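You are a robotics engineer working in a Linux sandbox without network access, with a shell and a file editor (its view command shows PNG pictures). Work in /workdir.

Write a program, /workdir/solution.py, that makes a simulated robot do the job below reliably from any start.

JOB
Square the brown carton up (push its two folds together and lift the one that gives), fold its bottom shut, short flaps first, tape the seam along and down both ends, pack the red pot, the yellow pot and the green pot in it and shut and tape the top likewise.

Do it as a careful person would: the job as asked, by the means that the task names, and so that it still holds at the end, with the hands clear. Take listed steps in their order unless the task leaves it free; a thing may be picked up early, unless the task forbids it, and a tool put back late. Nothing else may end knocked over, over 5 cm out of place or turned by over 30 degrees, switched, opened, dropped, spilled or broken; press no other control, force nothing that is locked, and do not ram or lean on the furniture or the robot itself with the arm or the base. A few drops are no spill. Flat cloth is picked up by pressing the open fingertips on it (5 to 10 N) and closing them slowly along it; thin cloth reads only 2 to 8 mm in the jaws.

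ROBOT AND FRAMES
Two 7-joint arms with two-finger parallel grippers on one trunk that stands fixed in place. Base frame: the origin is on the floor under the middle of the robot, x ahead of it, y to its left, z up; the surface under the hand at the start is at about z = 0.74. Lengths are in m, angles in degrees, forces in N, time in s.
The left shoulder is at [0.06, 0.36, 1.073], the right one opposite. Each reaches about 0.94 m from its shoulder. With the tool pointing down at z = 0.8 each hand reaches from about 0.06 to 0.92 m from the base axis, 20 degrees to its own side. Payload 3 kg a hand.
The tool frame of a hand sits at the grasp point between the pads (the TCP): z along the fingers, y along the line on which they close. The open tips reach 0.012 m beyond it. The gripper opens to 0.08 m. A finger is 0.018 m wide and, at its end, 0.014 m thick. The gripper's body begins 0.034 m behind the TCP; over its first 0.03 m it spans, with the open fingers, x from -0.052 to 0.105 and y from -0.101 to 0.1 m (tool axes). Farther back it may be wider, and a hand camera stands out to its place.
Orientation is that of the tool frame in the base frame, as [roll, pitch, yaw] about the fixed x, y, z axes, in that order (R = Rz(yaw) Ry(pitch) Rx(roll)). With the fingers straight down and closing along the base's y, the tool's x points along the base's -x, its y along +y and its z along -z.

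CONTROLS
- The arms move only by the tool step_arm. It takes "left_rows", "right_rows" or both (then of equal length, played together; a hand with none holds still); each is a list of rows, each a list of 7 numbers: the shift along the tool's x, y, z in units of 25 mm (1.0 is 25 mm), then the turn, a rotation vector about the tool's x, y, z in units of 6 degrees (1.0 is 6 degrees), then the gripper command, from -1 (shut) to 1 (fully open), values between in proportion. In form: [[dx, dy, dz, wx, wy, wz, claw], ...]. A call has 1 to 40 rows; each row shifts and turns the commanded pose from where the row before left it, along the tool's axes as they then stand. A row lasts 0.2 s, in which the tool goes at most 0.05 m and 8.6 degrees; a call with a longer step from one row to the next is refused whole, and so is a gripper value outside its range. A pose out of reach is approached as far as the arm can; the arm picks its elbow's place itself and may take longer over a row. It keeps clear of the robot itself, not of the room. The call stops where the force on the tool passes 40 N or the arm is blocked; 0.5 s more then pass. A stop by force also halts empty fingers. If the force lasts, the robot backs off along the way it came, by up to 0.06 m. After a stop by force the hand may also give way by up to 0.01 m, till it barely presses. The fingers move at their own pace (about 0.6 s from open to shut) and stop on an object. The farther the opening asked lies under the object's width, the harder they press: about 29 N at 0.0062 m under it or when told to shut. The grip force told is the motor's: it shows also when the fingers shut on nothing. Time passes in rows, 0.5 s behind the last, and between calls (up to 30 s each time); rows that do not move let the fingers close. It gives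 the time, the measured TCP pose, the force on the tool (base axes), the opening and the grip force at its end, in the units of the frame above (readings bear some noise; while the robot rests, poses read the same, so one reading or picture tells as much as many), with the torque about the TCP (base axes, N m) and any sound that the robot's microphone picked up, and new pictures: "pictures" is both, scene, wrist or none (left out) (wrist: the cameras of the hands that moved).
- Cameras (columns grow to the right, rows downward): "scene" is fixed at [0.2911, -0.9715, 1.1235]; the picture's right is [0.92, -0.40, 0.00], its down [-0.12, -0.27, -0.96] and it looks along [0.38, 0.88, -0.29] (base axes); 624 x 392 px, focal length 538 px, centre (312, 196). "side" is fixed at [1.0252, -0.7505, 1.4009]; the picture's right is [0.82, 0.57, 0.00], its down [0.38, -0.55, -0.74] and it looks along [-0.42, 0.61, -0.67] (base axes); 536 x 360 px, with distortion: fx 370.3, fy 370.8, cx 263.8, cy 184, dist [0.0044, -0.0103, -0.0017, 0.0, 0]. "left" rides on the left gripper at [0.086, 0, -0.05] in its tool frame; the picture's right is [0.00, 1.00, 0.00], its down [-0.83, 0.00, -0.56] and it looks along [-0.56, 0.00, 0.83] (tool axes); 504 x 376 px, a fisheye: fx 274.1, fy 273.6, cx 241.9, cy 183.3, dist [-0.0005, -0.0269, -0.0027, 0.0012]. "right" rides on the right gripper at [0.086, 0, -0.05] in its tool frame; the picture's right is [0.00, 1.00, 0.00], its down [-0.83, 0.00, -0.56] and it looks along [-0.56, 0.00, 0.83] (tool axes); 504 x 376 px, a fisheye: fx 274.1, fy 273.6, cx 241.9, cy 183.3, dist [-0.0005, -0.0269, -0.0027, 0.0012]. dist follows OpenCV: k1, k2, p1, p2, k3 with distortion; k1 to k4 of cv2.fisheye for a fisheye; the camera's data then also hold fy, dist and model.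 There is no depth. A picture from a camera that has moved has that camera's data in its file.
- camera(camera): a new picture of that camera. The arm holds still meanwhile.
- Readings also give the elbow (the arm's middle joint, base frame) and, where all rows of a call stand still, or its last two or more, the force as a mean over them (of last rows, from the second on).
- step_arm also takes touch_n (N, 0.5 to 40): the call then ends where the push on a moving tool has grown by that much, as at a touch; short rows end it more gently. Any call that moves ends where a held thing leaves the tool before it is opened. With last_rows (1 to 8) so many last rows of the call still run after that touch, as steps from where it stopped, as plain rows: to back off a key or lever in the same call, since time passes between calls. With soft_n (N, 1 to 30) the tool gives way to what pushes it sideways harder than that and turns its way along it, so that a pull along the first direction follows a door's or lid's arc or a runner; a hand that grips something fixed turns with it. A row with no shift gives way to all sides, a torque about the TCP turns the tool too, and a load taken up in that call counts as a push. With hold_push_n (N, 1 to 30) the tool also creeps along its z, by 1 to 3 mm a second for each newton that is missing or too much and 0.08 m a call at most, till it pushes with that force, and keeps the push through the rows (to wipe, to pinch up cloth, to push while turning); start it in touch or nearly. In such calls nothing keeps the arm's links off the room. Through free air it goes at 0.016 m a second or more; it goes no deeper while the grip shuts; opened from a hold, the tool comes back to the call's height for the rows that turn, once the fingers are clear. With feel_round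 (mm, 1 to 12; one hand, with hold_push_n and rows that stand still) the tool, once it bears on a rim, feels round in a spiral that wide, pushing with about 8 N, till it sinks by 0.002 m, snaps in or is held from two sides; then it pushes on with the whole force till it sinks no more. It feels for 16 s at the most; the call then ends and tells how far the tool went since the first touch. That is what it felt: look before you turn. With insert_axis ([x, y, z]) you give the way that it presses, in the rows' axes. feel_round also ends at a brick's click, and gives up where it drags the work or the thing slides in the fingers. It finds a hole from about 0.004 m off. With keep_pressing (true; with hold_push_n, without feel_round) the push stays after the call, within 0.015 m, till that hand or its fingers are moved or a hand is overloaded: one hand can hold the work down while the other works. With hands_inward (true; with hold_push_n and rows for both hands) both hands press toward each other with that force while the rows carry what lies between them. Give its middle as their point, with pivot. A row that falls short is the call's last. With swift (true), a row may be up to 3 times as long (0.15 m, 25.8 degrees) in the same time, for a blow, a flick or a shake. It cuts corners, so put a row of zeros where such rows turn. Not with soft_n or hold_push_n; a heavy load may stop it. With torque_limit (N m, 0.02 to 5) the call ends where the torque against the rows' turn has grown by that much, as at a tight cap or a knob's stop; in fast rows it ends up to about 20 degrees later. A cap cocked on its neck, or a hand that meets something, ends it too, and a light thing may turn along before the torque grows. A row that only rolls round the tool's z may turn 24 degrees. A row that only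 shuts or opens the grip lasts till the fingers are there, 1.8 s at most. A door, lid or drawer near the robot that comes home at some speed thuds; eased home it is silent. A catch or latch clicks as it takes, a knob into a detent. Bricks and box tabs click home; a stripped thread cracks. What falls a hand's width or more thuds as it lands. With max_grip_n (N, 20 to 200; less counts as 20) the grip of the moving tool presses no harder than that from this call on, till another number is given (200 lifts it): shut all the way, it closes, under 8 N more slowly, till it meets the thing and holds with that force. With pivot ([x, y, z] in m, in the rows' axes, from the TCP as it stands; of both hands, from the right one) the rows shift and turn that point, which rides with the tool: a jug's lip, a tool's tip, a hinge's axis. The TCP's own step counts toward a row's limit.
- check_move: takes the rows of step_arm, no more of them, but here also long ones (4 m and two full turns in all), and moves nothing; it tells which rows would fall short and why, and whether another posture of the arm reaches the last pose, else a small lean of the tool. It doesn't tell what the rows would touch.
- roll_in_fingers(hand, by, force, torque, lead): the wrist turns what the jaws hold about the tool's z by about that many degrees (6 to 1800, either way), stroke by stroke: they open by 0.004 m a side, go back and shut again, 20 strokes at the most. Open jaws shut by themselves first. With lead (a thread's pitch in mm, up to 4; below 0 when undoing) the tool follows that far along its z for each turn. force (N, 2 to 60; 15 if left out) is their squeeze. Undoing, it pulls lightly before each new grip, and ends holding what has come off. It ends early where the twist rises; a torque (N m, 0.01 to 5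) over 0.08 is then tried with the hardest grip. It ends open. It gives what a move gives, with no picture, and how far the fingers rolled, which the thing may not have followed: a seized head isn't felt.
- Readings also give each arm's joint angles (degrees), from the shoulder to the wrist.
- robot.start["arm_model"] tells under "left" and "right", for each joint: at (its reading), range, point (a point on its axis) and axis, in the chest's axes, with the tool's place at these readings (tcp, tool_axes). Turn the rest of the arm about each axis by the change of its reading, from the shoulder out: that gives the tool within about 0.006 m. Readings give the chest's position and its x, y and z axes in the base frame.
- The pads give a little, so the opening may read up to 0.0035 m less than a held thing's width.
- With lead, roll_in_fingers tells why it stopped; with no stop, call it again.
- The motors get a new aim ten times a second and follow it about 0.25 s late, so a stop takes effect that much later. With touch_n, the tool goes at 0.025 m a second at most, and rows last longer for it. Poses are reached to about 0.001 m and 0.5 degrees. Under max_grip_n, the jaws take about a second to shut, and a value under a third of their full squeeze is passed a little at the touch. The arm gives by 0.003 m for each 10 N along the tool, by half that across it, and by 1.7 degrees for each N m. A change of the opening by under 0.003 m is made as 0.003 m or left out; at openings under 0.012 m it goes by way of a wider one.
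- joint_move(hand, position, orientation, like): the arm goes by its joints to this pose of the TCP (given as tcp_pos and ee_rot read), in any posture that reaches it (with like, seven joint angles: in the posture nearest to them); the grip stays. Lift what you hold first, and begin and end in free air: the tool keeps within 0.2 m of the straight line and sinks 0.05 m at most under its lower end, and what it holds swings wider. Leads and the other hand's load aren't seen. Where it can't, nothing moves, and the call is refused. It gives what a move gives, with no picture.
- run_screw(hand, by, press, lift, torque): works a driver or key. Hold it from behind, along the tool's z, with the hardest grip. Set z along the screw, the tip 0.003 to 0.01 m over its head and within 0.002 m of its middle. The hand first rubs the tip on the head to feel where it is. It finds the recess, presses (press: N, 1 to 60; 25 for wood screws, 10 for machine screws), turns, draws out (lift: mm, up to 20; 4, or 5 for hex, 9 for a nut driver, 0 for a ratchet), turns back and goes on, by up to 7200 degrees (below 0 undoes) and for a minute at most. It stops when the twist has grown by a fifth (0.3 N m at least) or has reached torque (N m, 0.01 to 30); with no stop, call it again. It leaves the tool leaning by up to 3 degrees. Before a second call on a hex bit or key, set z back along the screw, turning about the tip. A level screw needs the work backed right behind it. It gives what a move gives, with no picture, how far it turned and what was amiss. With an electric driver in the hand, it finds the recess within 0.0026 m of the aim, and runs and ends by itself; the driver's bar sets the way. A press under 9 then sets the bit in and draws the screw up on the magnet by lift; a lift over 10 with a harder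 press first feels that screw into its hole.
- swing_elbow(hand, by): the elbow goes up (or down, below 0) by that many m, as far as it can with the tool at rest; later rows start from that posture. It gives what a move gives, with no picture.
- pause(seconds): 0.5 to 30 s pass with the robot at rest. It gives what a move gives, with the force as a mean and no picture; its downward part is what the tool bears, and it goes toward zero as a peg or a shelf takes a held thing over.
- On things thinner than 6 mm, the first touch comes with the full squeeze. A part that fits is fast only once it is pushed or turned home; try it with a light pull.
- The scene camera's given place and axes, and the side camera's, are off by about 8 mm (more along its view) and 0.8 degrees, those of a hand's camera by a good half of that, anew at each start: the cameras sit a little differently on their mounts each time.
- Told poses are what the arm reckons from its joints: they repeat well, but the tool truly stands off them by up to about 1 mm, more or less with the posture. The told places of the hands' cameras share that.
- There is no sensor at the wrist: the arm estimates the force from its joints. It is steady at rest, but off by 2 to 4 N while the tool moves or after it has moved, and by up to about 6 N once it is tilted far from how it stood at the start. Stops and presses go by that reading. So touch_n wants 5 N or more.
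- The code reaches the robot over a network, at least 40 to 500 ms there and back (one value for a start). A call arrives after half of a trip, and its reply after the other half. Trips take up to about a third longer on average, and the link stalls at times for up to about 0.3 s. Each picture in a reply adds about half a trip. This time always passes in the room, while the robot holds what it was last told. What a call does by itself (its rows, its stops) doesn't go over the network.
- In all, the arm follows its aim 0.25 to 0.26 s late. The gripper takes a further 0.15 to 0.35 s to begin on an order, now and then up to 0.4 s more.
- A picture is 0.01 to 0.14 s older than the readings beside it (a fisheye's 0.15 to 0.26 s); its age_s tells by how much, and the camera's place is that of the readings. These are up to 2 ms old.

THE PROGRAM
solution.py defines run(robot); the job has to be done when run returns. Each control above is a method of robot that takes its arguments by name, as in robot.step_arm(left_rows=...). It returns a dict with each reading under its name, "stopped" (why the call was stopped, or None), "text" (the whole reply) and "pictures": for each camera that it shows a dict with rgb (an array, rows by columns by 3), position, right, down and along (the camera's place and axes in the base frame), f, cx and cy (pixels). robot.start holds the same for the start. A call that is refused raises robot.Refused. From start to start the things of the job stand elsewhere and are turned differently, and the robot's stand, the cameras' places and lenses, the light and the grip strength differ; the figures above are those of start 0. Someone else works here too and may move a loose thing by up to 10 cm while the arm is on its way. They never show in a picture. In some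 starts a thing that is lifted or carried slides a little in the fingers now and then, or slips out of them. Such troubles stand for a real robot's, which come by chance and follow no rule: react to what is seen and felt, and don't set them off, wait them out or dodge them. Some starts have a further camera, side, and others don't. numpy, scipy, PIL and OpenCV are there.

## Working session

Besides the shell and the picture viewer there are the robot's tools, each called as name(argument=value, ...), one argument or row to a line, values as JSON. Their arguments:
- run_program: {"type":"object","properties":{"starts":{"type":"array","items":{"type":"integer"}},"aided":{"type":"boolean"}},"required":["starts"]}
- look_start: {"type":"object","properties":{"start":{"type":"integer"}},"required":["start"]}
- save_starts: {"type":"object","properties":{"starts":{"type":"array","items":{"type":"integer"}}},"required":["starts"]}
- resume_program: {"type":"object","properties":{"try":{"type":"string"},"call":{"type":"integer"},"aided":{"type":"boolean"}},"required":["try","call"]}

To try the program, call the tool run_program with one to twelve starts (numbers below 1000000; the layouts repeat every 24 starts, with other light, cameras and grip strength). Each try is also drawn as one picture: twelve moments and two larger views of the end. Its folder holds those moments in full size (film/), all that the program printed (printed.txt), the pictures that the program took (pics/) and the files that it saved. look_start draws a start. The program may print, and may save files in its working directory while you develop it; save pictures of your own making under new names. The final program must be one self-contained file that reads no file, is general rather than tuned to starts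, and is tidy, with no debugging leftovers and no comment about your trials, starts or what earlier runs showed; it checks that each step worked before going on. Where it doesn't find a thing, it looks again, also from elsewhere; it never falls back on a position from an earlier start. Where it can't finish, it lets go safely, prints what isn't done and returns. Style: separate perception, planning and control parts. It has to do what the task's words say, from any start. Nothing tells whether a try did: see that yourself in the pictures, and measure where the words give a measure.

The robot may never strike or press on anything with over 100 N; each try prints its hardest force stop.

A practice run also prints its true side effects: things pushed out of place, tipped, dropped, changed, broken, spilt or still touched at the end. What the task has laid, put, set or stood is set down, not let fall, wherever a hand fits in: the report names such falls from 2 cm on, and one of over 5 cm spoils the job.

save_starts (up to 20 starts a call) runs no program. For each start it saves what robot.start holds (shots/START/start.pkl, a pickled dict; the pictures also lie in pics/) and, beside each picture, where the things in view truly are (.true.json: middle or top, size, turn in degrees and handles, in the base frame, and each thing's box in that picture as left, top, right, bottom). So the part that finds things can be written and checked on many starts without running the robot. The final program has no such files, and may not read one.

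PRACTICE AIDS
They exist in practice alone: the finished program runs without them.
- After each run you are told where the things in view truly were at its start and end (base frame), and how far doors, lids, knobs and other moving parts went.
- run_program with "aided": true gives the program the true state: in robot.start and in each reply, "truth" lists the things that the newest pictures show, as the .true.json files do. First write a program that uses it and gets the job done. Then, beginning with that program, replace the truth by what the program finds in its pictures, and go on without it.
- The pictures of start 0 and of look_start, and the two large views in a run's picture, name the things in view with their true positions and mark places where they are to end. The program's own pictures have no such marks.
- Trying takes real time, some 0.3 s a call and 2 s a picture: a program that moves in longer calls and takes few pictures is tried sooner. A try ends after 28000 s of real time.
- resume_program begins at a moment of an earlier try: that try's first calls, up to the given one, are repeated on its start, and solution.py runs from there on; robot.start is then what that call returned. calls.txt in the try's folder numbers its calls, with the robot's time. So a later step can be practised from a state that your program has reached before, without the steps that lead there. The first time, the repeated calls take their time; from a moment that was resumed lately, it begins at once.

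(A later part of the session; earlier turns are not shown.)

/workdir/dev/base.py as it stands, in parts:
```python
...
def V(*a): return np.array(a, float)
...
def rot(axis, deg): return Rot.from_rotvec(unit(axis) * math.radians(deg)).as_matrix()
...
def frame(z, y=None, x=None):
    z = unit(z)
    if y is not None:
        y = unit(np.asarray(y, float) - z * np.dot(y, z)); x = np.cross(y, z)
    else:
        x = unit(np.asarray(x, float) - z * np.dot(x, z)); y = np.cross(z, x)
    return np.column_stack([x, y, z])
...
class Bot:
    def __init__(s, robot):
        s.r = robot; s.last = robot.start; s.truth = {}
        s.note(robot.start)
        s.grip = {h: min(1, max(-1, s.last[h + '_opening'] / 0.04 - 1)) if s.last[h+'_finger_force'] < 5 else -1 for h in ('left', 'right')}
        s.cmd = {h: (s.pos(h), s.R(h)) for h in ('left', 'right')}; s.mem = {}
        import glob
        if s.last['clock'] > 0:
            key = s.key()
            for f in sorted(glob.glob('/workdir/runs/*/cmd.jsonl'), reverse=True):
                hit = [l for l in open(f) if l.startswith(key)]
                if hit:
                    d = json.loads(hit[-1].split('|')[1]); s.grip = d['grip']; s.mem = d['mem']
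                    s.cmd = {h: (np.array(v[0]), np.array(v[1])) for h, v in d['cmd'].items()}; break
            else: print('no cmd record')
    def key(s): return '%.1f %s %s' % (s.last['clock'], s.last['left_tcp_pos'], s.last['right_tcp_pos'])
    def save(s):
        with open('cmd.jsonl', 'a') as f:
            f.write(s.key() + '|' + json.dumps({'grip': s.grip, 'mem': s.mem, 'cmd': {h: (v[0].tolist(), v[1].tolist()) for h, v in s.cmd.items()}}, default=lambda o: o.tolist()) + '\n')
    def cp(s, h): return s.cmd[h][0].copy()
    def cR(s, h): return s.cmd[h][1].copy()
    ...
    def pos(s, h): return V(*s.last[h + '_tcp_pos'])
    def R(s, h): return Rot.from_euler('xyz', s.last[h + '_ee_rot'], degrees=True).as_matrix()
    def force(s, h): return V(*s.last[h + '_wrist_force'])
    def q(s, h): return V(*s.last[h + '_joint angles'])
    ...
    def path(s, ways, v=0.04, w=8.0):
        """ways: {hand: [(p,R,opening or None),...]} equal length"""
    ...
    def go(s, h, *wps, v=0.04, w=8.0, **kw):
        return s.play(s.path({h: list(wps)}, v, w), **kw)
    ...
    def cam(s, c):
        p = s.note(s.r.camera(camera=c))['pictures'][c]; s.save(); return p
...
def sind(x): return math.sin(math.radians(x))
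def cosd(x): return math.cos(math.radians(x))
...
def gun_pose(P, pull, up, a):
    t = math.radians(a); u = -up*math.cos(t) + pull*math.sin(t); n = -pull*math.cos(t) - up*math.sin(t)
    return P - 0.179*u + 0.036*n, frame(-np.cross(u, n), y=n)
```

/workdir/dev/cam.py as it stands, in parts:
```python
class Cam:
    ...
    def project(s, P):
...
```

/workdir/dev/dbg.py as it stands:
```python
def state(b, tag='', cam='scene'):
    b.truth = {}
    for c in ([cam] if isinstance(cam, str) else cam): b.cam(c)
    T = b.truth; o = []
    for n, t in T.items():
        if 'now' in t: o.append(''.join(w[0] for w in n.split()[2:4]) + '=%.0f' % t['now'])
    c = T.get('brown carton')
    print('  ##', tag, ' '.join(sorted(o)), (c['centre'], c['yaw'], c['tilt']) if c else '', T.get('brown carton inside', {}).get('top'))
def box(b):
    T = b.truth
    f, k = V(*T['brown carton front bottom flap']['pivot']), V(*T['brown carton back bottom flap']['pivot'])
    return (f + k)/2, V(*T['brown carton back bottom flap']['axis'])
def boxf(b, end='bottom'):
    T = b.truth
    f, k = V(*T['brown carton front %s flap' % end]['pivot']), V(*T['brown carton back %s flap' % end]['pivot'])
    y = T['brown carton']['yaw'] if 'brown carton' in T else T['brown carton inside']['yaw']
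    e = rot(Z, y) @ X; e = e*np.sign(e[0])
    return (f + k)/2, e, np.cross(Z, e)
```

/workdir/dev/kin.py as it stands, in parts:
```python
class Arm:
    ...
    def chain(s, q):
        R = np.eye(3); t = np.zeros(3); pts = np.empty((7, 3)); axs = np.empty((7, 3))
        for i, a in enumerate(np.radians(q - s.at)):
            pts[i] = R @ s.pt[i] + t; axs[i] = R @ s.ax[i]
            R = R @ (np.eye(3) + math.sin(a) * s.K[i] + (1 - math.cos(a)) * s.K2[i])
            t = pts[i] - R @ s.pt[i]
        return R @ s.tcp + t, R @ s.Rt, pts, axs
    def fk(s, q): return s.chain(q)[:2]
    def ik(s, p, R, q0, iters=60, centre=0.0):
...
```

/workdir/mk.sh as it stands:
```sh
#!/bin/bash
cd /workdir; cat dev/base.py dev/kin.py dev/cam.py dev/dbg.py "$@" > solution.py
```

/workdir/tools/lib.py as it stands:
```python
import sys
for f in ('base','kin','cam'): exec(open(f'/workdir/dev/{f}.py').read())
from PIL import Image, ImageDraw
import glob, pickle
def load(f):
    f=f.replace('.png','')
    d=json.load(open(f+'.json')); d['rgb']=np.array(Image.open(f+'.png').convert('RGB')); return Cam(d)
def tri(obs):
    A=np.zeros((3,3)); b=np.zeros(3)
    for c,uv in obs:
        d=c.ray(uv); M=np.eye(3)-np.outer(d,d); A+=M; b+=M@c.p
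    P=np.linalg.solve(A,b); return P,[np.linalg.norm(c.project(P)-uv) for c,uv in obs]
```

View /workdir/v/a.png

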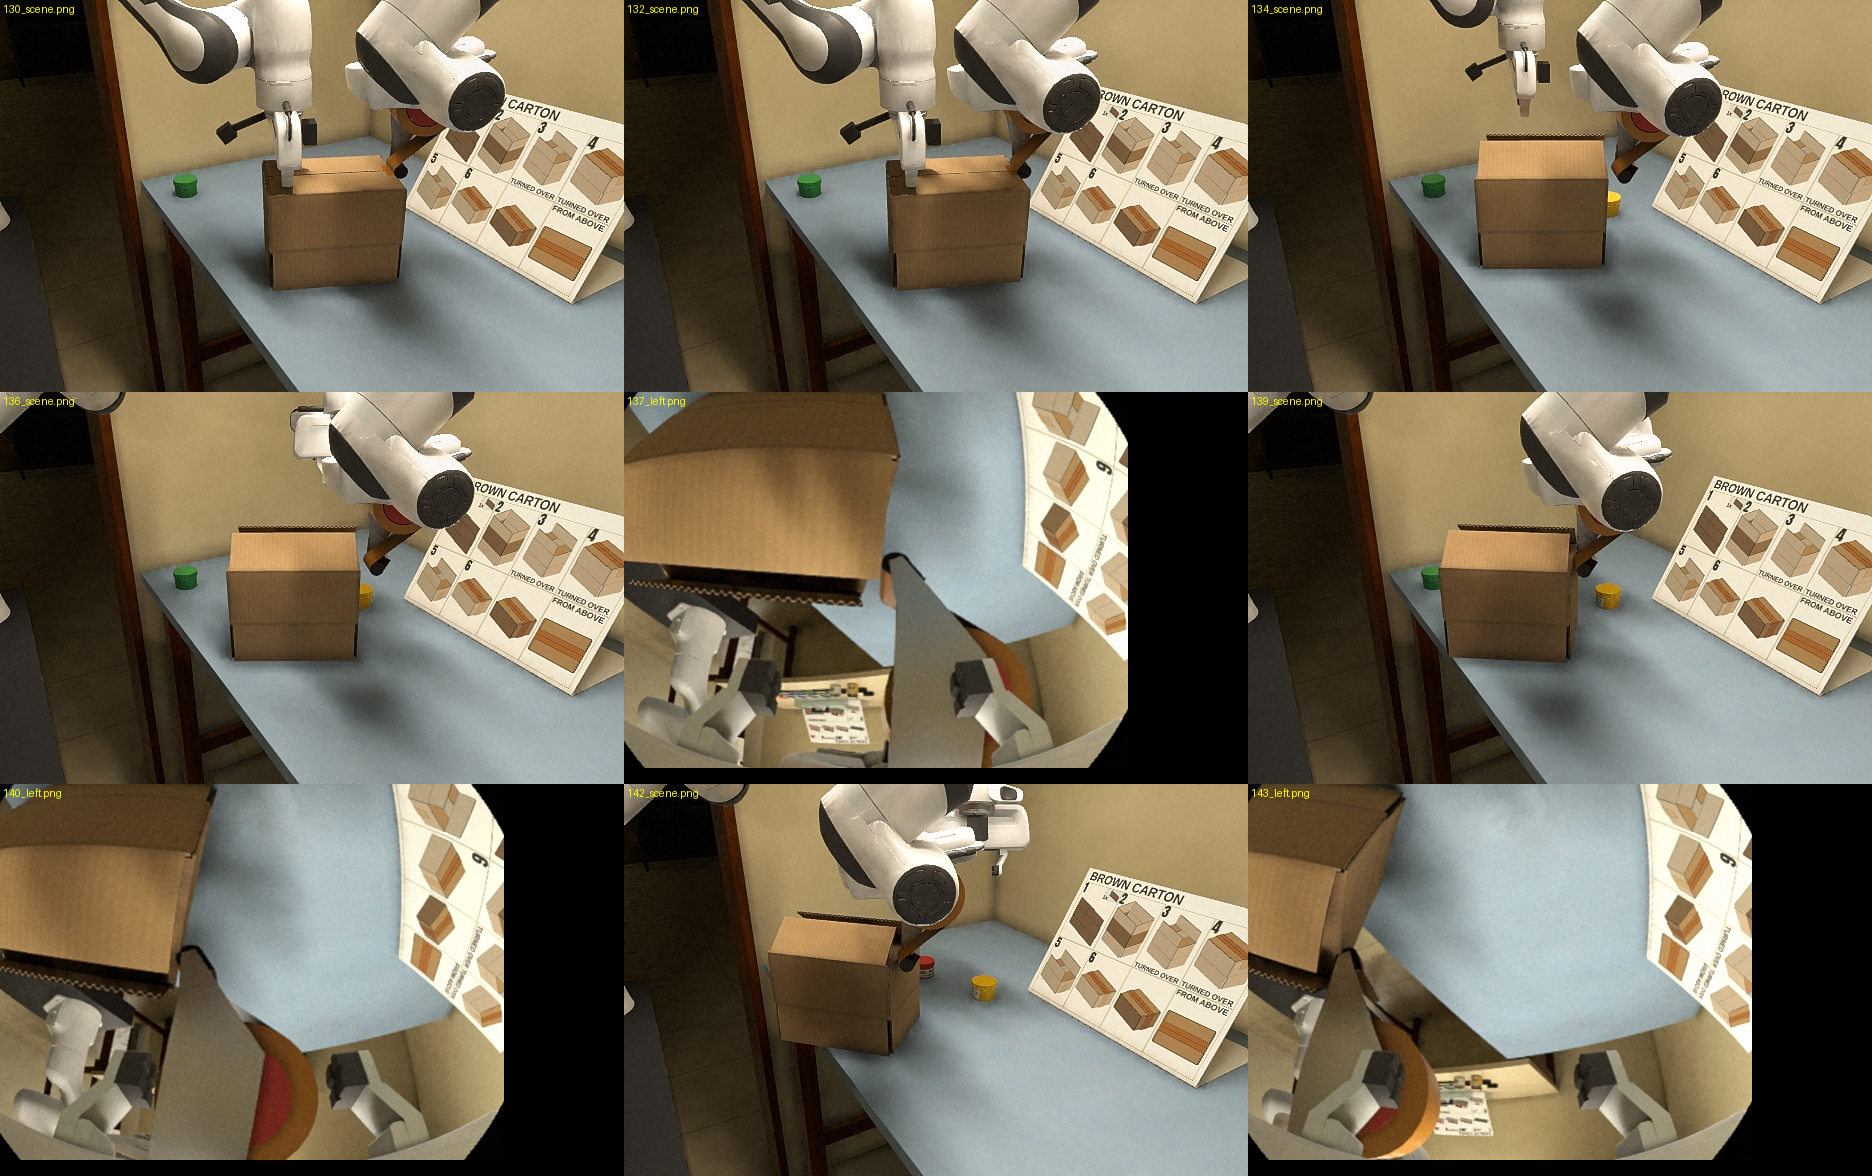

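```bash
cd /workdir; cat > dev/e17.py <<'E'
def run(robot):
    b = Bot(robot); b.grip['right'] = -1; b.quiet = True
    import os; print(os.getcwd(), os.listdir('.'), os.path.exists('/workdir/runs'))
    def rep(tag, c='scene'):
        dr = Rot.from_matrix(b.cR('right').T @ b.R('right')).as_rotvec(degrees=True)
        state(b, '%s F %s %s T %s open %s err %s %s' % (tag, b.force('left'), b.force('right'), b.last['right_wrist_torque'], b.last['right_opening'], ((b.pos('right') - b.cp('right'))*1000).round(1), dr.round(1)), c)
    M = V(0.6285, -0.1295, 0.9185); E_ = rot(Z, -22.7) @ X; L_ = np.cross(Z, E_)
    def gp(e, h, a): return gun_pose(M + e*E_ + h*Z, -E_, Z, a)
    W = 0.1135 + 0.012
    b.go('left', (M - 0.08*E_ + 0.003*Z, None), v=0.005)
    b.go('right', gp(W + 0.005, -0.055, 0), v=0.01, hold=1)
    b.go('right', gp(W - 0.011, -0.055, 0), v=0.003, hold=2); rep('wall')
    b.go('right', gp(W - 0.011, -0.002, 0), v=0.005, hold=1)
    rep('up')
    b.go('right', gp(W - 0.012, 0.008, 0), gp(W - 0.016, 0.016, 0), gp(0.098, 0.016, -5), v=0.003, hold=1)
    rep('over')
    b.go('right', gp(0.095, 0.006, -10), v=0.003, hold=1)
    rep('pressed')
    b.go('right', gp(0.07, 0.006, -10), v=0.005, hold=1)
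    rep('top')
    b.go('right', gp(0.05, 0.006, -10), v=0.005, hold=1)
    rep('top2')
E
./mk.sh dev/e17.py
```

```text
(no output)
```

resume_program(
  try="028_start6",
  call=93,
  aided=true,
)

```text
start 6: the program ran to its end; ended at 188 s after 14 calls; force stops 0; side effects: mail carton back bottom is still touched; mail carton front bottom is still touched; mail gun is still touched; picture: runs/031_start6/film.png
truly, at the start (base frame, m): brown carton middle [0.62, -0.145, 0.742], turned -90.0 degrees; red pot middle [0.74, 0.18, 0.76], turned 10.0 degrees; brown carton inside top [0.575, -0.145, 0.818], turned -90.0 degrees; yellow pot middle [0.798, 0.011, 0.76], turned -132.0 degrees; green pot middle [0.5, 0.101, 0.76], turned 128.0 degrees; brown carton back wall middle [0.62, -0.295, 0.751], turned to 178.0 degrees (shut 90.0, open 0.0); brown carton back top flap middle [0.709, -0.295, 0.751], turned to 0.0 degrees (shut 90.0, open 0.0); brown carton right wall middle [0.62, -0.33, 0.744], turned to 2.0 degrees (shut 90.0, open 0.0); brown carton back bottom flap middle [0.531, -0.295, 0.751], turned to 0.0 degrees (shut 90.0, open 0.0); brown carton right top flap middle [0.705, -0.33, 0.744], turned to -0.0 degrees (shut 90.0, open 0.0); brown carton right bottom flap middle [0.535, -0.33, 0.744], turned to -0.0 degrees (shut 90.0, open 0.0); brown carton left wall middle [0.62, -0.11, 0.748], turned to 2.0 degrees (shut 90.0, open 0.0); brown carton front top flap middle [0.709, -0.145, 0.742], turned to 0.0 degrees (shut 90.0, open 0.0); brown carton front bottom flap middle [0.531, -0.145, 0.742], turned to 0.0 degrees (shut 90.0, open 0.0); brown carton left top flap middle [0.705, -0.11, 0.748], turned to 0.0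 degrees (shut 90.0, open 0.0); brown carton left bottom flap middle [0.535, -0.11, 0.748], turned to 0.0 degrees (shut 90.0, open 0.0)
truly, at the end (base frame, m): brown carton middle [0.657, -0.059, 0.866], turned 157.0 degrees; red pot middle [0.74, 0.18, 0.76], turned 10.0 degrees; brown carton inside top [0.628, -0.129, 0.911], turned 157.0 degrees; green pot middle [0.5, 0.3, 0.76], turned 128.0 degrees; brown carton right bottom flap middle [0.56, -0.101, 0.907], turned to 99.0 degrees (shut 90.0, open 0.0); red tape gun middle [0.704, -0.158, 1.078], turned -21.0 degrees; brown carton right wall middle [0.525, -0.087, 0.866], turned to 90.4 degrees (shut 90.0, open 0.0); brown carton front bottom flap middle [0.643, -0.094, 0.916], turned to 90.8 degrees (shut 90.0, open 0.0); brown carton back bottom flap middle [0.614, -0.166, 0.916], turned to 90.9 degrees (shut 90.0, open 0.0); brown carton back wall middle [0.599, -0.201, 0.866], turned to 89.6 degrees (shut 90.0, open 0.0); brown carton right top flap middle [0.525, -0.087, 0.781], turned to -0.0 degrees (shut 90.0, open 0.0); brown carton left bottom flap middle [0.697, -0.159, 0.906], turned to 100.0 degrees (shut 90.0, open 0.0); brown carton back top flap middle [0.6, -0.2, 0.778], turned to 1.3 degrees (shut 90.0, open 0.0); brown carton left wall middle [0.732, -0.173, 0.866], turned to 90.4 degrees (shut 90.0, open 0.0); brown carton left top flap middle [0.732, -0.173, 0.781], turned to 0.0 degrees (shut 90.0, open 0.0); leaflet middle [0.994, -0.23, 0.873], turned -90.0 degrees
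truly, parts that move: brown carton back wall turns from 90 (shut) to 0 (open) degrees: 178 at the start, 89.5 to 178 on the way, 89.6 at the end; brown carton back top flap turns from 90 (shut) to 0 (open) degrees: 0 at the start, 0 to 1.5 on the way, 1.3 at the end; brown carton right wall turns from 90 (shut) to 0 (open) degrees: 2 at the start, 2 to 90.5 on the way, 90.4 at the end; brown carton back bottom flap turns from 90 (shut) to 0 (open) degrees: 0 at the start, 0 to 90.9 on the way, 90.9 at the end; brown carton right top flap turns from 90 (shut) to 0 (open) degrees: -0 at the start, -0 to -0 on the way, -0 at the end; brown carton right bottom flap turns from 90 (shut) to 0 (open) degrees: -0 at the start, -0 to 99 on the way, 99 at the end; brown carton left wall turns from 90 (shut) to 0 (open) degrees: 2 at the start, 2 to 90.5 on the way, 90.4 at the end; brown carton front top flap turns from 90 (shut) to 0 (open) degrees: 0 at the start, 0 to 0 on the way, 0 at the end
no cmd record
/workdir/runs/031_start6 ['.link', 'solution.py', 'printed.txt', 'pics'] True
  ## wall F [-1.3 -1.4 26.6] [ 7.4 -0.6 -3.8] T [-0.46, -0.83, -0.07] open 0.022 err [ 0.7 -0.9  1.2] [-0.2  0.3 -2.1] bb=91 bt=2 bw=90 fb=90 lb=94 lt=0 lw=90 rb=93 rt=-0 rw=90 ([0.657, -0.059, 0.866], 157.0, 90) [0.628, -0.13, 0.911]
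  ## up F [-3.3  0.2 27.1] [ 5.4 -0.3 -4.2] T [-0.88, -0.85, -0.21] open 0.022 err [ 0.8 -1.1  0. ] [-0.2  0.1 -1.8] bb=91 bt=2 bw=90 fb=90 lb=94 lt=0 lw=90 rb=93 rt=-0 rw=90 ([0.657, -0.059, 0.866], 157.0, 90) [0.628, -0.13, 0.911]
  ## over F [-2.8 -0.2 26.8] [ 1.8  1.6 -2.3] T [-0.51, 0.1, -0.2] open 0.022 err [-0.4  0.6  0. ] [-0.1 -0.   0.1] bb=91 bt=2 bw=90 fb=90 lb=94 lt=0 lw=90 rb=93 rt=-0 rw=90 ([0.657, -0.059, 0.866], 157.0, 90) [0.628, -0.13, 0.911]
  ## pressed F [-1.3 -0.7 25.7] [ 0.2  1.1 15.4] T [-0.52, 0.08, -0.16] open 0.022 err [0.3 0.1 9.2] [-0.1  0.3 -0.5] bb=91 bt=1 bw=90 fb=91 lb=98 lt=0 lw=90 rb=98 rt=-0 rw=90 ([0.657, -0.059, 0.866], 157.0, 90) [0.628, -0.129, 0.911]
  ## top F [-1.7 -0.6 25.7] [ 2.8  0.1 13.5] T [-0.58, -0.22, -0.13] open 0.022 err [0.3 0.8 9.1] [-0.1  0.6 -1.3] bb=91 bt=1 bw=90 fb=91 lb=100 lt=0 lw=90 rb=99 rt=-0 rw=90 ([0.657, -0.059, 0.866], 157.0, 90) [0.628, -0.129, 0.911]
  ## top2 F [-1.7 -0.5 25.7] [ 3.   0.3 14.1] T [-0.56, -0.23, -0.01] open 0.022 err [1.2 0.4 8.7] [-0.3  0.6 -1.3] bb=91 bt=1 bw=90 fb=91 lb=100 lt=0 lw=90 rb=99 rt=-0 rw=90 ([0.657, -0.059, 0.866], 157.0, 90) [0.628, -0.129, 0.911]
```

```bash
cd /workdir; cat > tools/crop.py <<'E'
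import sys
from PIL import Image, ImageDraw
out=sys.argv[1]; cols=int(sys.argv[2]); sc=float(sys.argv[3]); box=tuple(int(x) for x in sys.argv[4].split(',')); fs=sys.argv[5:]
w,h=int((box[2]-box[0])*sc),int((box[3]-box[1])*sc)
M=Image.new('RGB',(w*cols,h*((len(fs)+cols-1)//cols)))
for k,f in enumerate(fs):
    M.paste(Image.open(f).convert('RGB').crop(box).resize((w,h),Image.LANCZOS),((k%cols)*w,(k//cols)*h)); ImageDraw.Draw(M).text(((k%cols)*w+3,(k//cols)*h+3),f.split('/')[-1],fill=(255,255,0))
M.save(out)
E
python3 tools/crop.py v/a.png 3 2.5 300,110,470,230 $(ls runs/031_start6/pics/*scene.png | tail -6)
```

```text
(no output)
```

View /workdir/v/a.png

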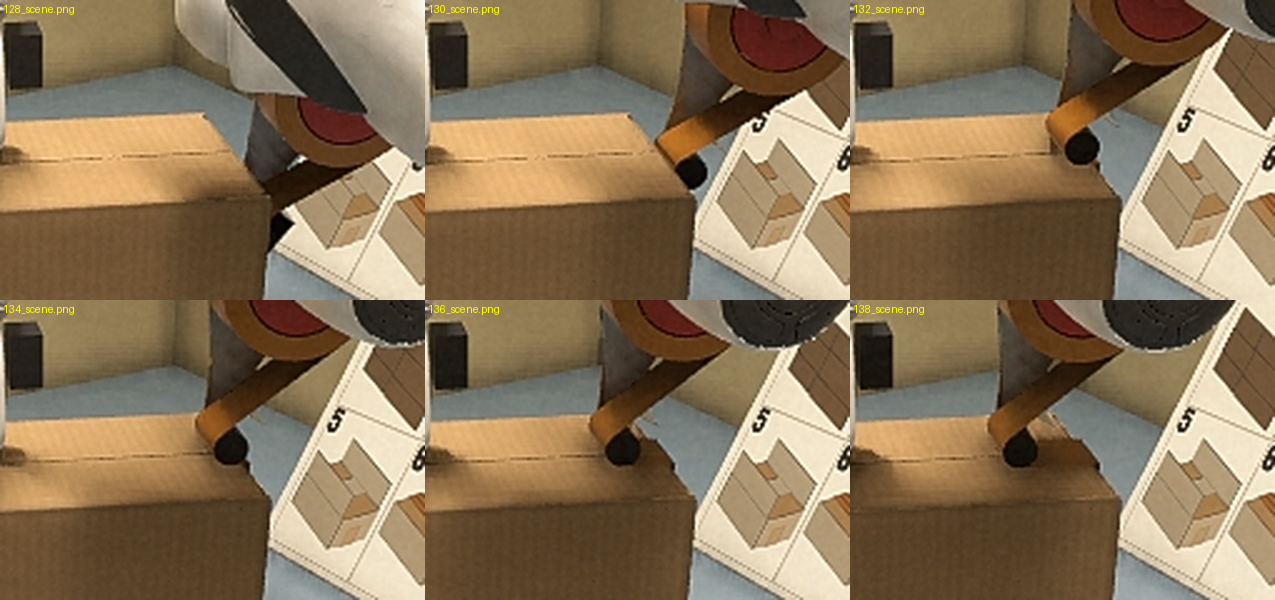

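```bash
cd /workdir; tail -2 runs/031_start6/cmd.jsonl | cut -c1-120; tail -2 runs/031_start6/calls.txt; tail -2 runs/028_start6/cmd.jsonl | cut -c1-120;  tail -1 runs/028_start6/calls.txt; grep -n "glob" solution.py
```

```text
188.0 [0.5559, -0.0989, 0.9297] [0.6799, -0.1501, 1.1157]|{"grip": {"left": 0.7399999999999998, "right": -1}, "mem": {},
188.0 [0.5559, -0.0989, 0.9297] [0.6799, -0.1501, 1.1157]|{"grip": {"left": 0.7399999999999998, "right": -1}, "mem": {},
106 188.0 s step_arm
107 188.2 s camera
166.5 [0.5562, -0.0987, 0.9326] [0.7996, -0.2022, 1.0517]|{"grip": {"left": 0.7500000000000002, "right": -1.0}, "mem": {
166.5 [0.5562, -0.0987, 0.9326] [0.7996, -0.2022, 1.0517]|{"grip": {"left": 0.7500000000000002, "right": -1.0}, "mem": {
93 167.3 s camera
26:        import glob
29:            for f in sorted(glob.glob('/workdir/runs/*/cmd.jsonl'), reverse=True):
```

```bash
cd /workdir; python3 - <<'E'
s=open('dev/base.py').read()
s=s.replace("hit = [l for l in open(f) if l.startswith(key)]","hit = [l for l in open(f) if key.split(' ', 1)[1] in l.split('|')[0]]")
s=s.replace("else: print('no cmd record')","else: print('no cmd record', key)")
open('dev/base.py','w').write(s)
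E
cat > dev/e18.py <<'E'
def run(robot):
    b = Bot(robot); b.grip['right'] = -1; b.quiet = True
    def rep(tag, c='scene'):
        dr = Rot.from_matrix(b.cR('right').T @ b.R('right')).as_rotvec(degrees=True)
        state(b, '%s F %s %s open %s err %s %s' % (tag, b.force('left'), b.force('right'), b.last['right_opening'], ((b.pos('right') - b.cp('right'))*1000).round(1), dr.round(1)), c)
        snd = [v for k, v in b.last.items() if 'sound' in k or 'hear' in k]
        if snd: print(snd)
    M = V(0.6285, -0.1295, 0.9185); E_ = rot(Z, -22.7) @ X; L_ = np.cross(Z, E_)
    def gp(e, h, a): return gun_pose(M + e*E_ + h*Z, -E_, Z, a)
    W = 0.1135 + 0.012
    b.go('left', (b.cp('left') + 0.04*Z, None), (b.cp('left') + 0.05*Z + 0.13*L_, None), v=0.02)
    rep('left off')
    RL = frame(-Z*cosd(40) - L_*sind(40), x=L_)
    hold = M + 0.058*L_ + 0.02*E_ + 0.009*sind(40)*Z - 0.012*RL[:,2]
    b.go('left', (hold + 0.05*Z + 0.08*L_, RL), (hold + 0.02*Z, RL), v=0.03)
    b.go('right', gp(0.0, 0.008, -10), v=0.005, hold=1)
    b.go('left', (hold - 0.006*Z, RL), v=0.005, hold=1)
    rep('left on', ['scene', 'left']); print(b.q('left'), b.q('right'))
    b.go('right', gp(-0.05, 0.008, -15), gp(-0.1, 0.009, -25), v=0.005, hold=1)
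    rep('end', ['scene', 'left'])
    b.go('right', gp(-0.102, 0.016, -30), gp(-0.102, 0.016, -60), v=0.005, w=4, hold=1)
    b.go('right', gp(-0.118, 0.013, -60), gp(-0.126, 0.004, -60), gp(-W + 0.004, -0.004, -60), v=0.003, hold=1)
    rep('corner', ['scene', 'left'])
    b.go('right', gp(-W + 0.008, -0.01, -60), gp(-W + 0.008, -0.055, -60), v=0.004, hold=1)
    rep('down', ['scene', 'left']); print(b.q('left'), b.q('right'))
    for a in (-50, -40, -30):
        b.go('right', gp(-W + 0.008, -0.055, a), v=0.004, w=2, hold=1); rep(a)
    b.go('right', gp(-W - 0.03, -0.055, -30), v=0.004, hold=1); rep('away')
E
./mk.sh dev/e18.py
```

```text
(no output)
```

resume_program(
  try="031_start6",
  call=106,
  aided=true,
)

```text
start 6: the program ran to its end; ended at 235 s after 25 calls; force stops 0; side effects: mail gun is still touched; picture: runs/032_start6/film.png
truly, at the start (base frame, m): brown carton middle [0.62, -0.145, 0.742], turned -90.0 degrees; red pot middle [0.74, 0.18, 0.76], turned 10.0 degrees; brown carton inside top [0.575, -0.145, 0.818], turned -90.0 degrees; yellow pot middle [0.798, 0.011, 0.76], turned -132.0 degrees; green pot middle [0.5, 0.101, 0.76], turned 128.0 degrees; brown carton back wall middle [0.62, -0.295, 0.751], turned to 178.0 degrees (shut 90.0, open 0.0); brown carton back top flap middle [0.709, -0.295, 0.751], turned to 0.0 degrees (shut 90.0, open 0.0); brown carton right wall middle [0.62, -0.33, 0.744], turned to 2.0 degrees (shut 90.0, open 0.0); brown carton back bottom flap middle [0.531, -0.295, 0.751], turned to 0.0 degrees (shut 90.0, open 0.0); brown carton right top flap middle [0.705, -0.33, 0.744], turned to -0.0 degrees (shut 90.0, open 0.0); brown carton right bottom flap middle [0.535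, -0.33, 0.744], turned to -0.0 degrees (shut 90.0, open 0.0); brown carton left wall middle [0.62, -0.11, 0.748], turned to 2.0 degrees (shut 90.0, open 0.0); brown carton front top flap middle [0.709, -0.145, 0.742], turned to 0.0 degrees (shut 90.0, open 0.0); brown carton front bottom flap middle [0.531, -0.145, 0.742], turned to 0.0 degrees (shut 90.0, open 0.0); brown carton left top flap middle [0.705, -0.11, 0.748], turned to 0.0 degrees (shut 90.0, open 0.0); brown carton left bottom flap middle [0.535, -0.11, 0.748], turned to 0.0 degrees (shut 90.0, open 0.0)
truly, at the end (base frame, m): brown carton middle [0.683, -0.069, 0.866], turned 157.0 degrees; red pot middle [0.74, 0.18, 0.76], turned 10.0 degrees; brown carton inside top [0.652, -0.139, 0.911], turned 157.0 degrees; yellow pot middle [0.798, 0.011, 0.76], turned -132.0 degrees; green pot middle [0.5, 0.3, 0.76], turned 128.0 degrees; red tape gun middle [0.466, -0.058, 1.013], turned -22.0 degrees; brown carton front bottom flap middle [0.668, -0.104, 0.917], turned to 90.8 degrees (shut 90.0, open 0.0); brown carton right bottom flap middle [0.585, -0.11, 0.908], turned to 97.9 degrees (shut 90.0, open 0.0); brown carton back bottom flap middle [0.638, -0.175, 0.917], turned to 90.8 degrees (shut 90.0, open 0.0); brown carton right wall middle [0.55, -0.095, 0.866], turned to 90.4 degrees (shut 90.0, open 0.0); brown carton front top flap middle [0.683, -0.069, 0.778], turned to 1.0 degrees (shut 90.0, open 0.0); brown carton left wall middle [0.756, -0.184, 0.866], turned to 90.4 degrees (shut 90.0, open 0.0); brown carton back wall middle [0.623, -0.21, 0.866], turned to 89.6 degrees (shut 90.0, open 0.0); brown carton right top flap middle [0.55, -0.095, 0.782], turned to -0.0 degrees (shut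 90.0, open 0.0); brown carton left top flap middle [0.756, -0.184, 0.782], turned to 0.0 degrees (shut 90.0, open 0.0); brown carton back top flap middle [0.623, -0.21, 0.778], turned to 0.8 degrees (shut 90.0, open 0.0)
truly, parts that move: brown carton back wall turns from 90 (shut) to 0 (open) degrees: 178 at the start, 89.5 to 178 on the way, 89.6 at the end; brown carton back top flap turns from 90 (shut) to 0 (open) degrees: 0 at the start, 0 to 1.5 on the way, 0.8 at the end; brown carton right wall turns from 90 (shut) to 0 (open) degrees: 2 at the start, 2 to 90.5 on the way, 90.4 at the end; brown carton back bottom flap turns from 90 (shut) to 0 (open) degrees: 0 at the start, 0 to 90.9 on the way, 90.8 at the end; brown carton right top flap turns from 90 (shut) to 0 (open) degrees: -0 at the start, -0 to -0 on the way, -0 at the end; brown carton right bottom flap turns from 90 (shut) to 0 (open) degrees: -0 at the start, -0 to 99 on the way, 97.9 at the end; brown carton left wall turns from 90 (shut) to 0 (open) degrees: 2 at the start, 2 to 90.5 on the way, 90.4 at the end; brown carton front top flap turns from 90 (shut) to 0 (open) degrees: 0 at the start, 0 to 1 on the way, 1 at the end
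 bt=1 bw=90 fb=91 lb=100 lt=0 lw=90 rb=99 rt=-0 rw=90 ([0.658, -0.058, 0.866], 157.0, 90) [0.628, -0.129, 0.911]
['rip']
   STOP: stopped in row 10 (left hand): the arm was blocked (forearm on something outside); the commande [('left', array([0.6671, 0.0052, 0.9691]), array([ -9.1,  36.4,  41.2,  97.2,   5.1,  45.3, -60.3]))]
   STOP: stopped in row 8 (left hand): the arm was blocked; the commanded pose is now the measured one [('left', array([ 0.6679, -0.0234,  0.957 ]), array([ -7.1,  41.4,  41.8,  92.8,   6.8,  46.5, -70.9]))]
  ## left on F [-0.5 -0.2  0.9] [0.6 0.8 1. ] open 0.022 err [-0.2  1.2  7. ] [ 0.   0.7 -0.5] bb=91 bt=1 bw=90 fb=91 ft=1 lb=100 lt=0 lw=90 rb=99 rt=-0 rw=90 ([0.657, -0.058, 0.866], 157.0, 90) [0.628, -0.129, 0.911]
['rip, rip']
[ -7.1  41.4  41.8  92.8   6.8  46.5 -70.9] [ 18.2   4.4 -10.5 128.9 112.7  69.5  32.1]
  ## end F [-0.5  0.3  0.6] [ 0.5  1.4 -1. ] open 0.022 err [0.3 0.4 4.7] [ 0.1  0.6 -0.6] bb=91 bw=90 fb=91 ft=1 lb=99 lt=0 lw=90 rb=98 rt=-0 rw=90 ([0.657, -0.058, 0.866], 157.0, 90) [0.628, -0.129, 0.911]
['rip, rip, rip, rip, rip']
  ## corner F [-1.3 -0.7  0.4] [ 0.3  1.4 -3.7] open 0.022 err [0.7 0.4 2.9] [-0.3  0.6 -0.8] bb=91 bw=90 fb=91 ft=1 lb=99 lt=0 lw=90 rb=98 rt=-0 rw=90 ([0.666, -0.062, 0.866], 157.0, 90) [0.637, -0.133, 0.911]
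['rip, rip, rip, rip, rip']
  ## down F [-1.2 -0.2  0.4] [ 0.7  2.1 -2.3] open 0.022 err [1.5 0.9 2.8] [-0.3  0.6 -0.8] bb=91 bw=90 fb=91 ft=1 lb=99 lt=0 lw=90 rb=98 rt=-0 rw=90 ([0.683, -0.069, 0.866], 157.0, 90) [0.652, -0.139, 0.911]
['rip']
[ -7.1  41.4  41.8  92.8   6.8  46.5 -70.8] [ 25.5  -4.8   6.1 162.5 142.   73.  -46.9]
  ## -50 F [-1.3 -0.1  0.5] [-1.3  2.8 -4.1] open 0.022 err [1.8 0.7 3.3] [-0.1  0.7 -1. ] bb=91 bw=90 fb=91 ft=1 lb=99 lt=0 lw=90 rb=98 rt=-0 rw=90 ([0.683, -0.069, 0.866], 157.0, 90) [0.652, -0.139, 0.911]
['rip']
  ## -40 F [-1.4 -0.2  0.5] [ 0.4  2.  -4. ] open 0.022 err [1.  1.1 3.8] [-0.3  0.6 -0.9] bb=91 bw=90 fb=91 ft=1 lb=99 lt=0 lw=90 rb=98 rt=-0 rw=90 ([0.683, -0.069, 0.866], 157.0, 90) [0.652, -0.139, 0.911]
['rip']
  ## -30 F [-1.4 -0.1  0.6] [-0.4  1.5 -4.2] open 0.022 err [1.2 0.7 4. ] [-0.1  0.8 -0.9] bb=91 bw=90 fb=91 ft=1 lb=99 lt=0 lw=90 rb=98 rt=-0 rw=90 ([0.683, -0.069, 0.866], 157.0, 90) [0.652, -0.139, 0.911]
['rip']
  ## away F [-1.3 -0.4  0.6] [ 1.   1.3 -3.6] open 0.022 err [1.1 1.1 3.8] [-0.1  0.8 -0.9] bb=91 bw=90 fb=91 ft=1 lb=99 lt=0 lw=90 rb=98 rt=-0 rw=90 ([0.683, -0.069, 0.866], 157.0, 90) [0.652, -0.139, 0.911]
['rip']
```

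```bash
cd /workdir; python3 tools/crop.py v/a.png 3 1.7 130,60,470,300 $(ls runs/032_start6/pics/*scene.png | tail -9)
```

```text
(no output)
```

View /workdir/v/a.png

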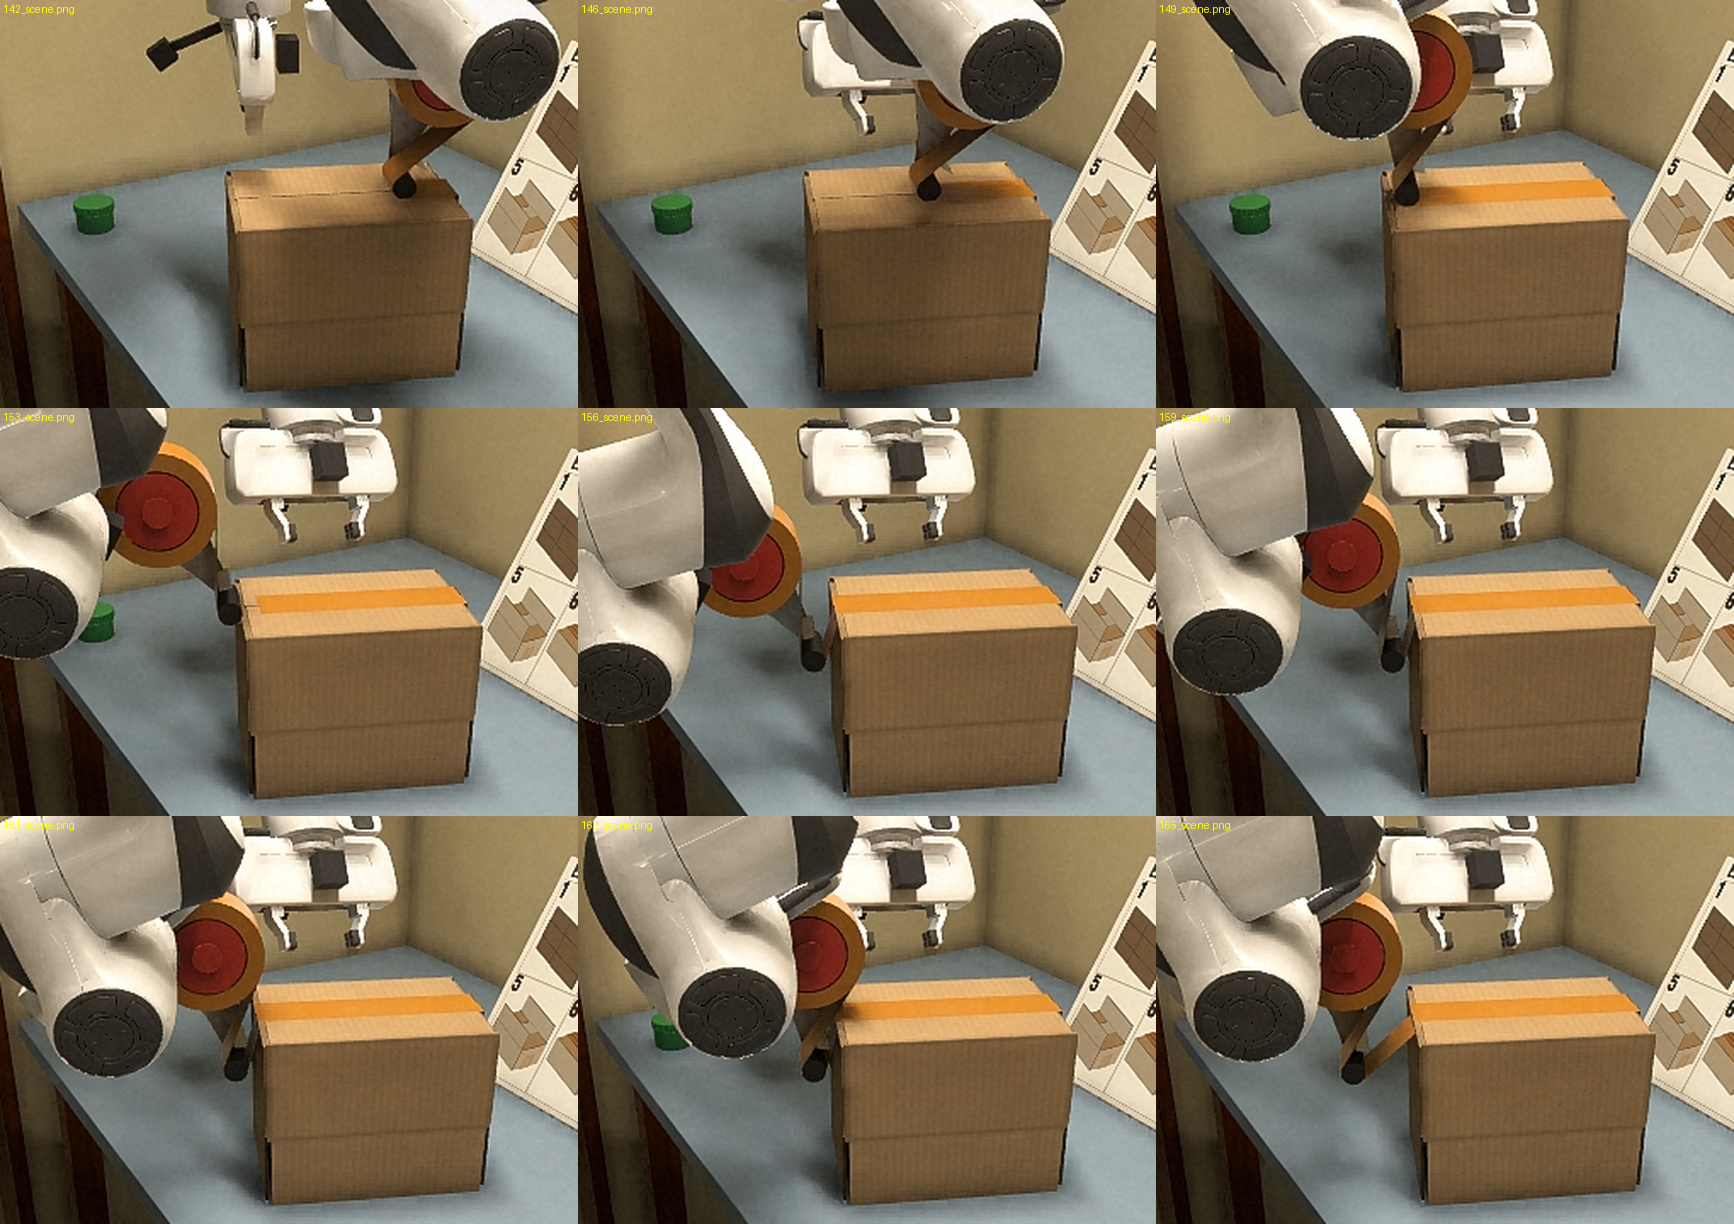

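```bash
cd /workdir
cat > /tmp/t1.py <<'E'
exec(open('/workdir/tools/lib.py').read())
st=pickle.load(open('/workdir/shots/6/start.pkl','rb'))
A=Arm(st,'right'); B=Arm(st,'left')
def follow(A,q0,q1,n=20):
    p0,R0=A.fk(q0); p1,R1=A.fk(q1); rv=Rot.from_matrix(R0.T@R1).as_rotvec(); q=q0
    for k in range(1,n+1): q,e=A.ik(p0+(p1-p0)*k/n,R0@Rot.from_rotvec(rv*k/n).as_matrix(),q)
    print(q0,'\n pred',q.round(1),'\n real',q1)
follow(B,V(22.9,32.7,23.2,96.4,-15.1,54.2,28.7),V(-9.1,36.4,41.2,97.2,5.1,45.3,-60.3))
follow(B,V(-1.9,18.8,46.4,107.3,-2.2,56.,-73.3),V(-9.7,40.8,46.9,84.3,7.1,61.9,-87.6))
follow(B,V(-6.1,45.7,46.,86.7,4.5,54.,-86.5),V(-1.4,49.2,44.7,86.5,3.2,49.1,-84.8))
follow(A,V(30.2,27.2,-22.3,89.9,22.5,59.3,-63.),V(33.5,-2.3,-25.5,132.8,47.9,40.2,-94.3))
follow(A,V(17.8,12.3,-41.7,114.1,9.,57.5,-38.3),V(5.9,26.4,-18.9,102.4,104.,85.9,52.7))
follow(A,V(5.7,39.7,-26.3,116.1,32.3,31.6,-53.7),V(17.8,12.3,-41.7,114.1,9.,57.5,-38.3))
follow(A,V(29.9,2.2,-26.6,121.1,18.9,51.5,-74.8),V(15.9,14.3,-38.6,118.,11.2,51.5,-28.7))
print(B.chain(V(-9.1,36.4,41.2,97.2,5.1,45.3,-60.3))[2])
E
python3 /tmp/t1.py
```

```text
[ 22.9  32.7  23.2  96.4 -15.1  54.2  28.7] 
 pred [-14.3  39.5  47.8  97.2  -2.   45.2 -56. ] 
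 real [ -9.1  36.4  41.2  97.2   5.1  45.3 -60.3]
[ -1.9  18.8  46.4 107.3  -2.2  56.  -73.3] 
 pred [ -9.1  40.4  46.   84.3   7.9  62.  -88. ] 
 real [ -9.7  40.8  46.9  84.3   7.1  61.9 -87.6]
[ -6.1  45.7  46.   86.7   4.5  54.  -86.5] 
 pred [ -1.4  49.2  44.7  86.5   3.2  49.1 -84.8] 
 real [ -1.4  49.2  44.7  86.5   3.2  49.1 -84.8]
[ 30.2  27.2 -22.3  89.9  22.5  59.3 -63. ] 
 pred [ 27.7  -2.2 -19.8 132.8  48.2  40.4 -94.5] 
 real [ 33.5  -2.3 -25.5 132.8  47.9  40.2 -94.3]
[ 17.8  12.3 -41.7 114.1   9.   57.5 -38.3] 
 pred [  7.2  26.6 -20.5 102.4 104.5  86.4  52.8] 
 real [  5.9  26.4 -18.9 102.4 104.   85.9  52.7]
[  5.7  39.7 -26.3 116.1  32.3  31.6 -53.7] 
 pred [ 18.7  12.5 -42.6 114.1   9.3  57.5 -38.5] 
 real [ 17.8  12.3 -41.7 114.1   9.   57.5 -38.3]
[ 29.9   2.2 -26.6 121.1  18.9  51.5 -74.8] 
 pred [ 18.2  14.8 -41.  118.   12.2  51.6 -29.4] 
 real [ 15.9  14.3 -38.6 118.   11.2  51.5 -28.7]
[[0.0601 0.3598 1.0729]
 [0.0601 0.3598 1.0729]
 [0.2452 0.3895 1.3273]
 [0.3032 0.3437 1.2904]
 [0.5976 0.1298 1.1429]
 [0.5976 0.1298 1.1429]
 [0.6737 0.051  1.058 ]]
```

```bash
cd /workdir
cat > /tmp/t2.py <<'E'
exec(open('/workdir/tools/lib.py').read())
res=0.004; X0,X1,Y0,Y1=0.3,1.3,-0.85,0.65
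nx=int((Y1-Y0)/res); ny=int((X1-X0)/res)
M=Image.new('RGB',(nx*5,ny*5))
for s in range(24):
    g=V(X1,Y1,0.74)+(np.arange(nx)[None,:,None]*(-Y)+np.arange(ny)[:,None,None]*(-X))*res
    best=np.zeros((ny,nx)); out=np.zeros((ny,nx,3),np.uint8)
    for c,wt in (('left',1),('right',1),('side',0.05),('scene',0.02)):
        try: cam=load(f'/workdir/shots/{s}/pics/000_{c}')
        except Exception: continue
        uv=cam.project(g).astype(np.float32); H,W=cam.rgb.shape[:2]
        d=g-cam.p; cosv=(d@cam.R[2])/np.linalg.norm(d,axis=-1)
        ok=(uv[...,0]>0)&(uv[...,0]<W-1)&(uv[...,1]>0)&(uv[...,1]<(H-40 if cam.fish else H-1))&(cosv>0.5)
        w=ok*wt*cosv; im=cv2.remap(cam.rgb,uv[...,0],uv[...,1],cv2.INTER_LINEAR)
        out[w>best]=im[w>best]; best=np.maximum(best,w)
    im=Image.fromarray(out); D=ImageDraw.Draw(im)
    for x in (0.4,0.5,0.9): D.line([(0,(X1-x)/res),(nx,(X1-x)/res)],fill=(255,255,255))
    for y in (0.4,0,-0.4): D.line([((Y1-y)/res,0),((Y1-y)/res,ny)],fill=(255,255,255))
    D.text((3,3),str(s),fill=(255,255,0))
    M.paste(im,((s%5)*nx,(s//5)*ny))
M.save('/workdir/v/a.png')
E
python3 /tmp/t2.py
```

```text
(no output)
```

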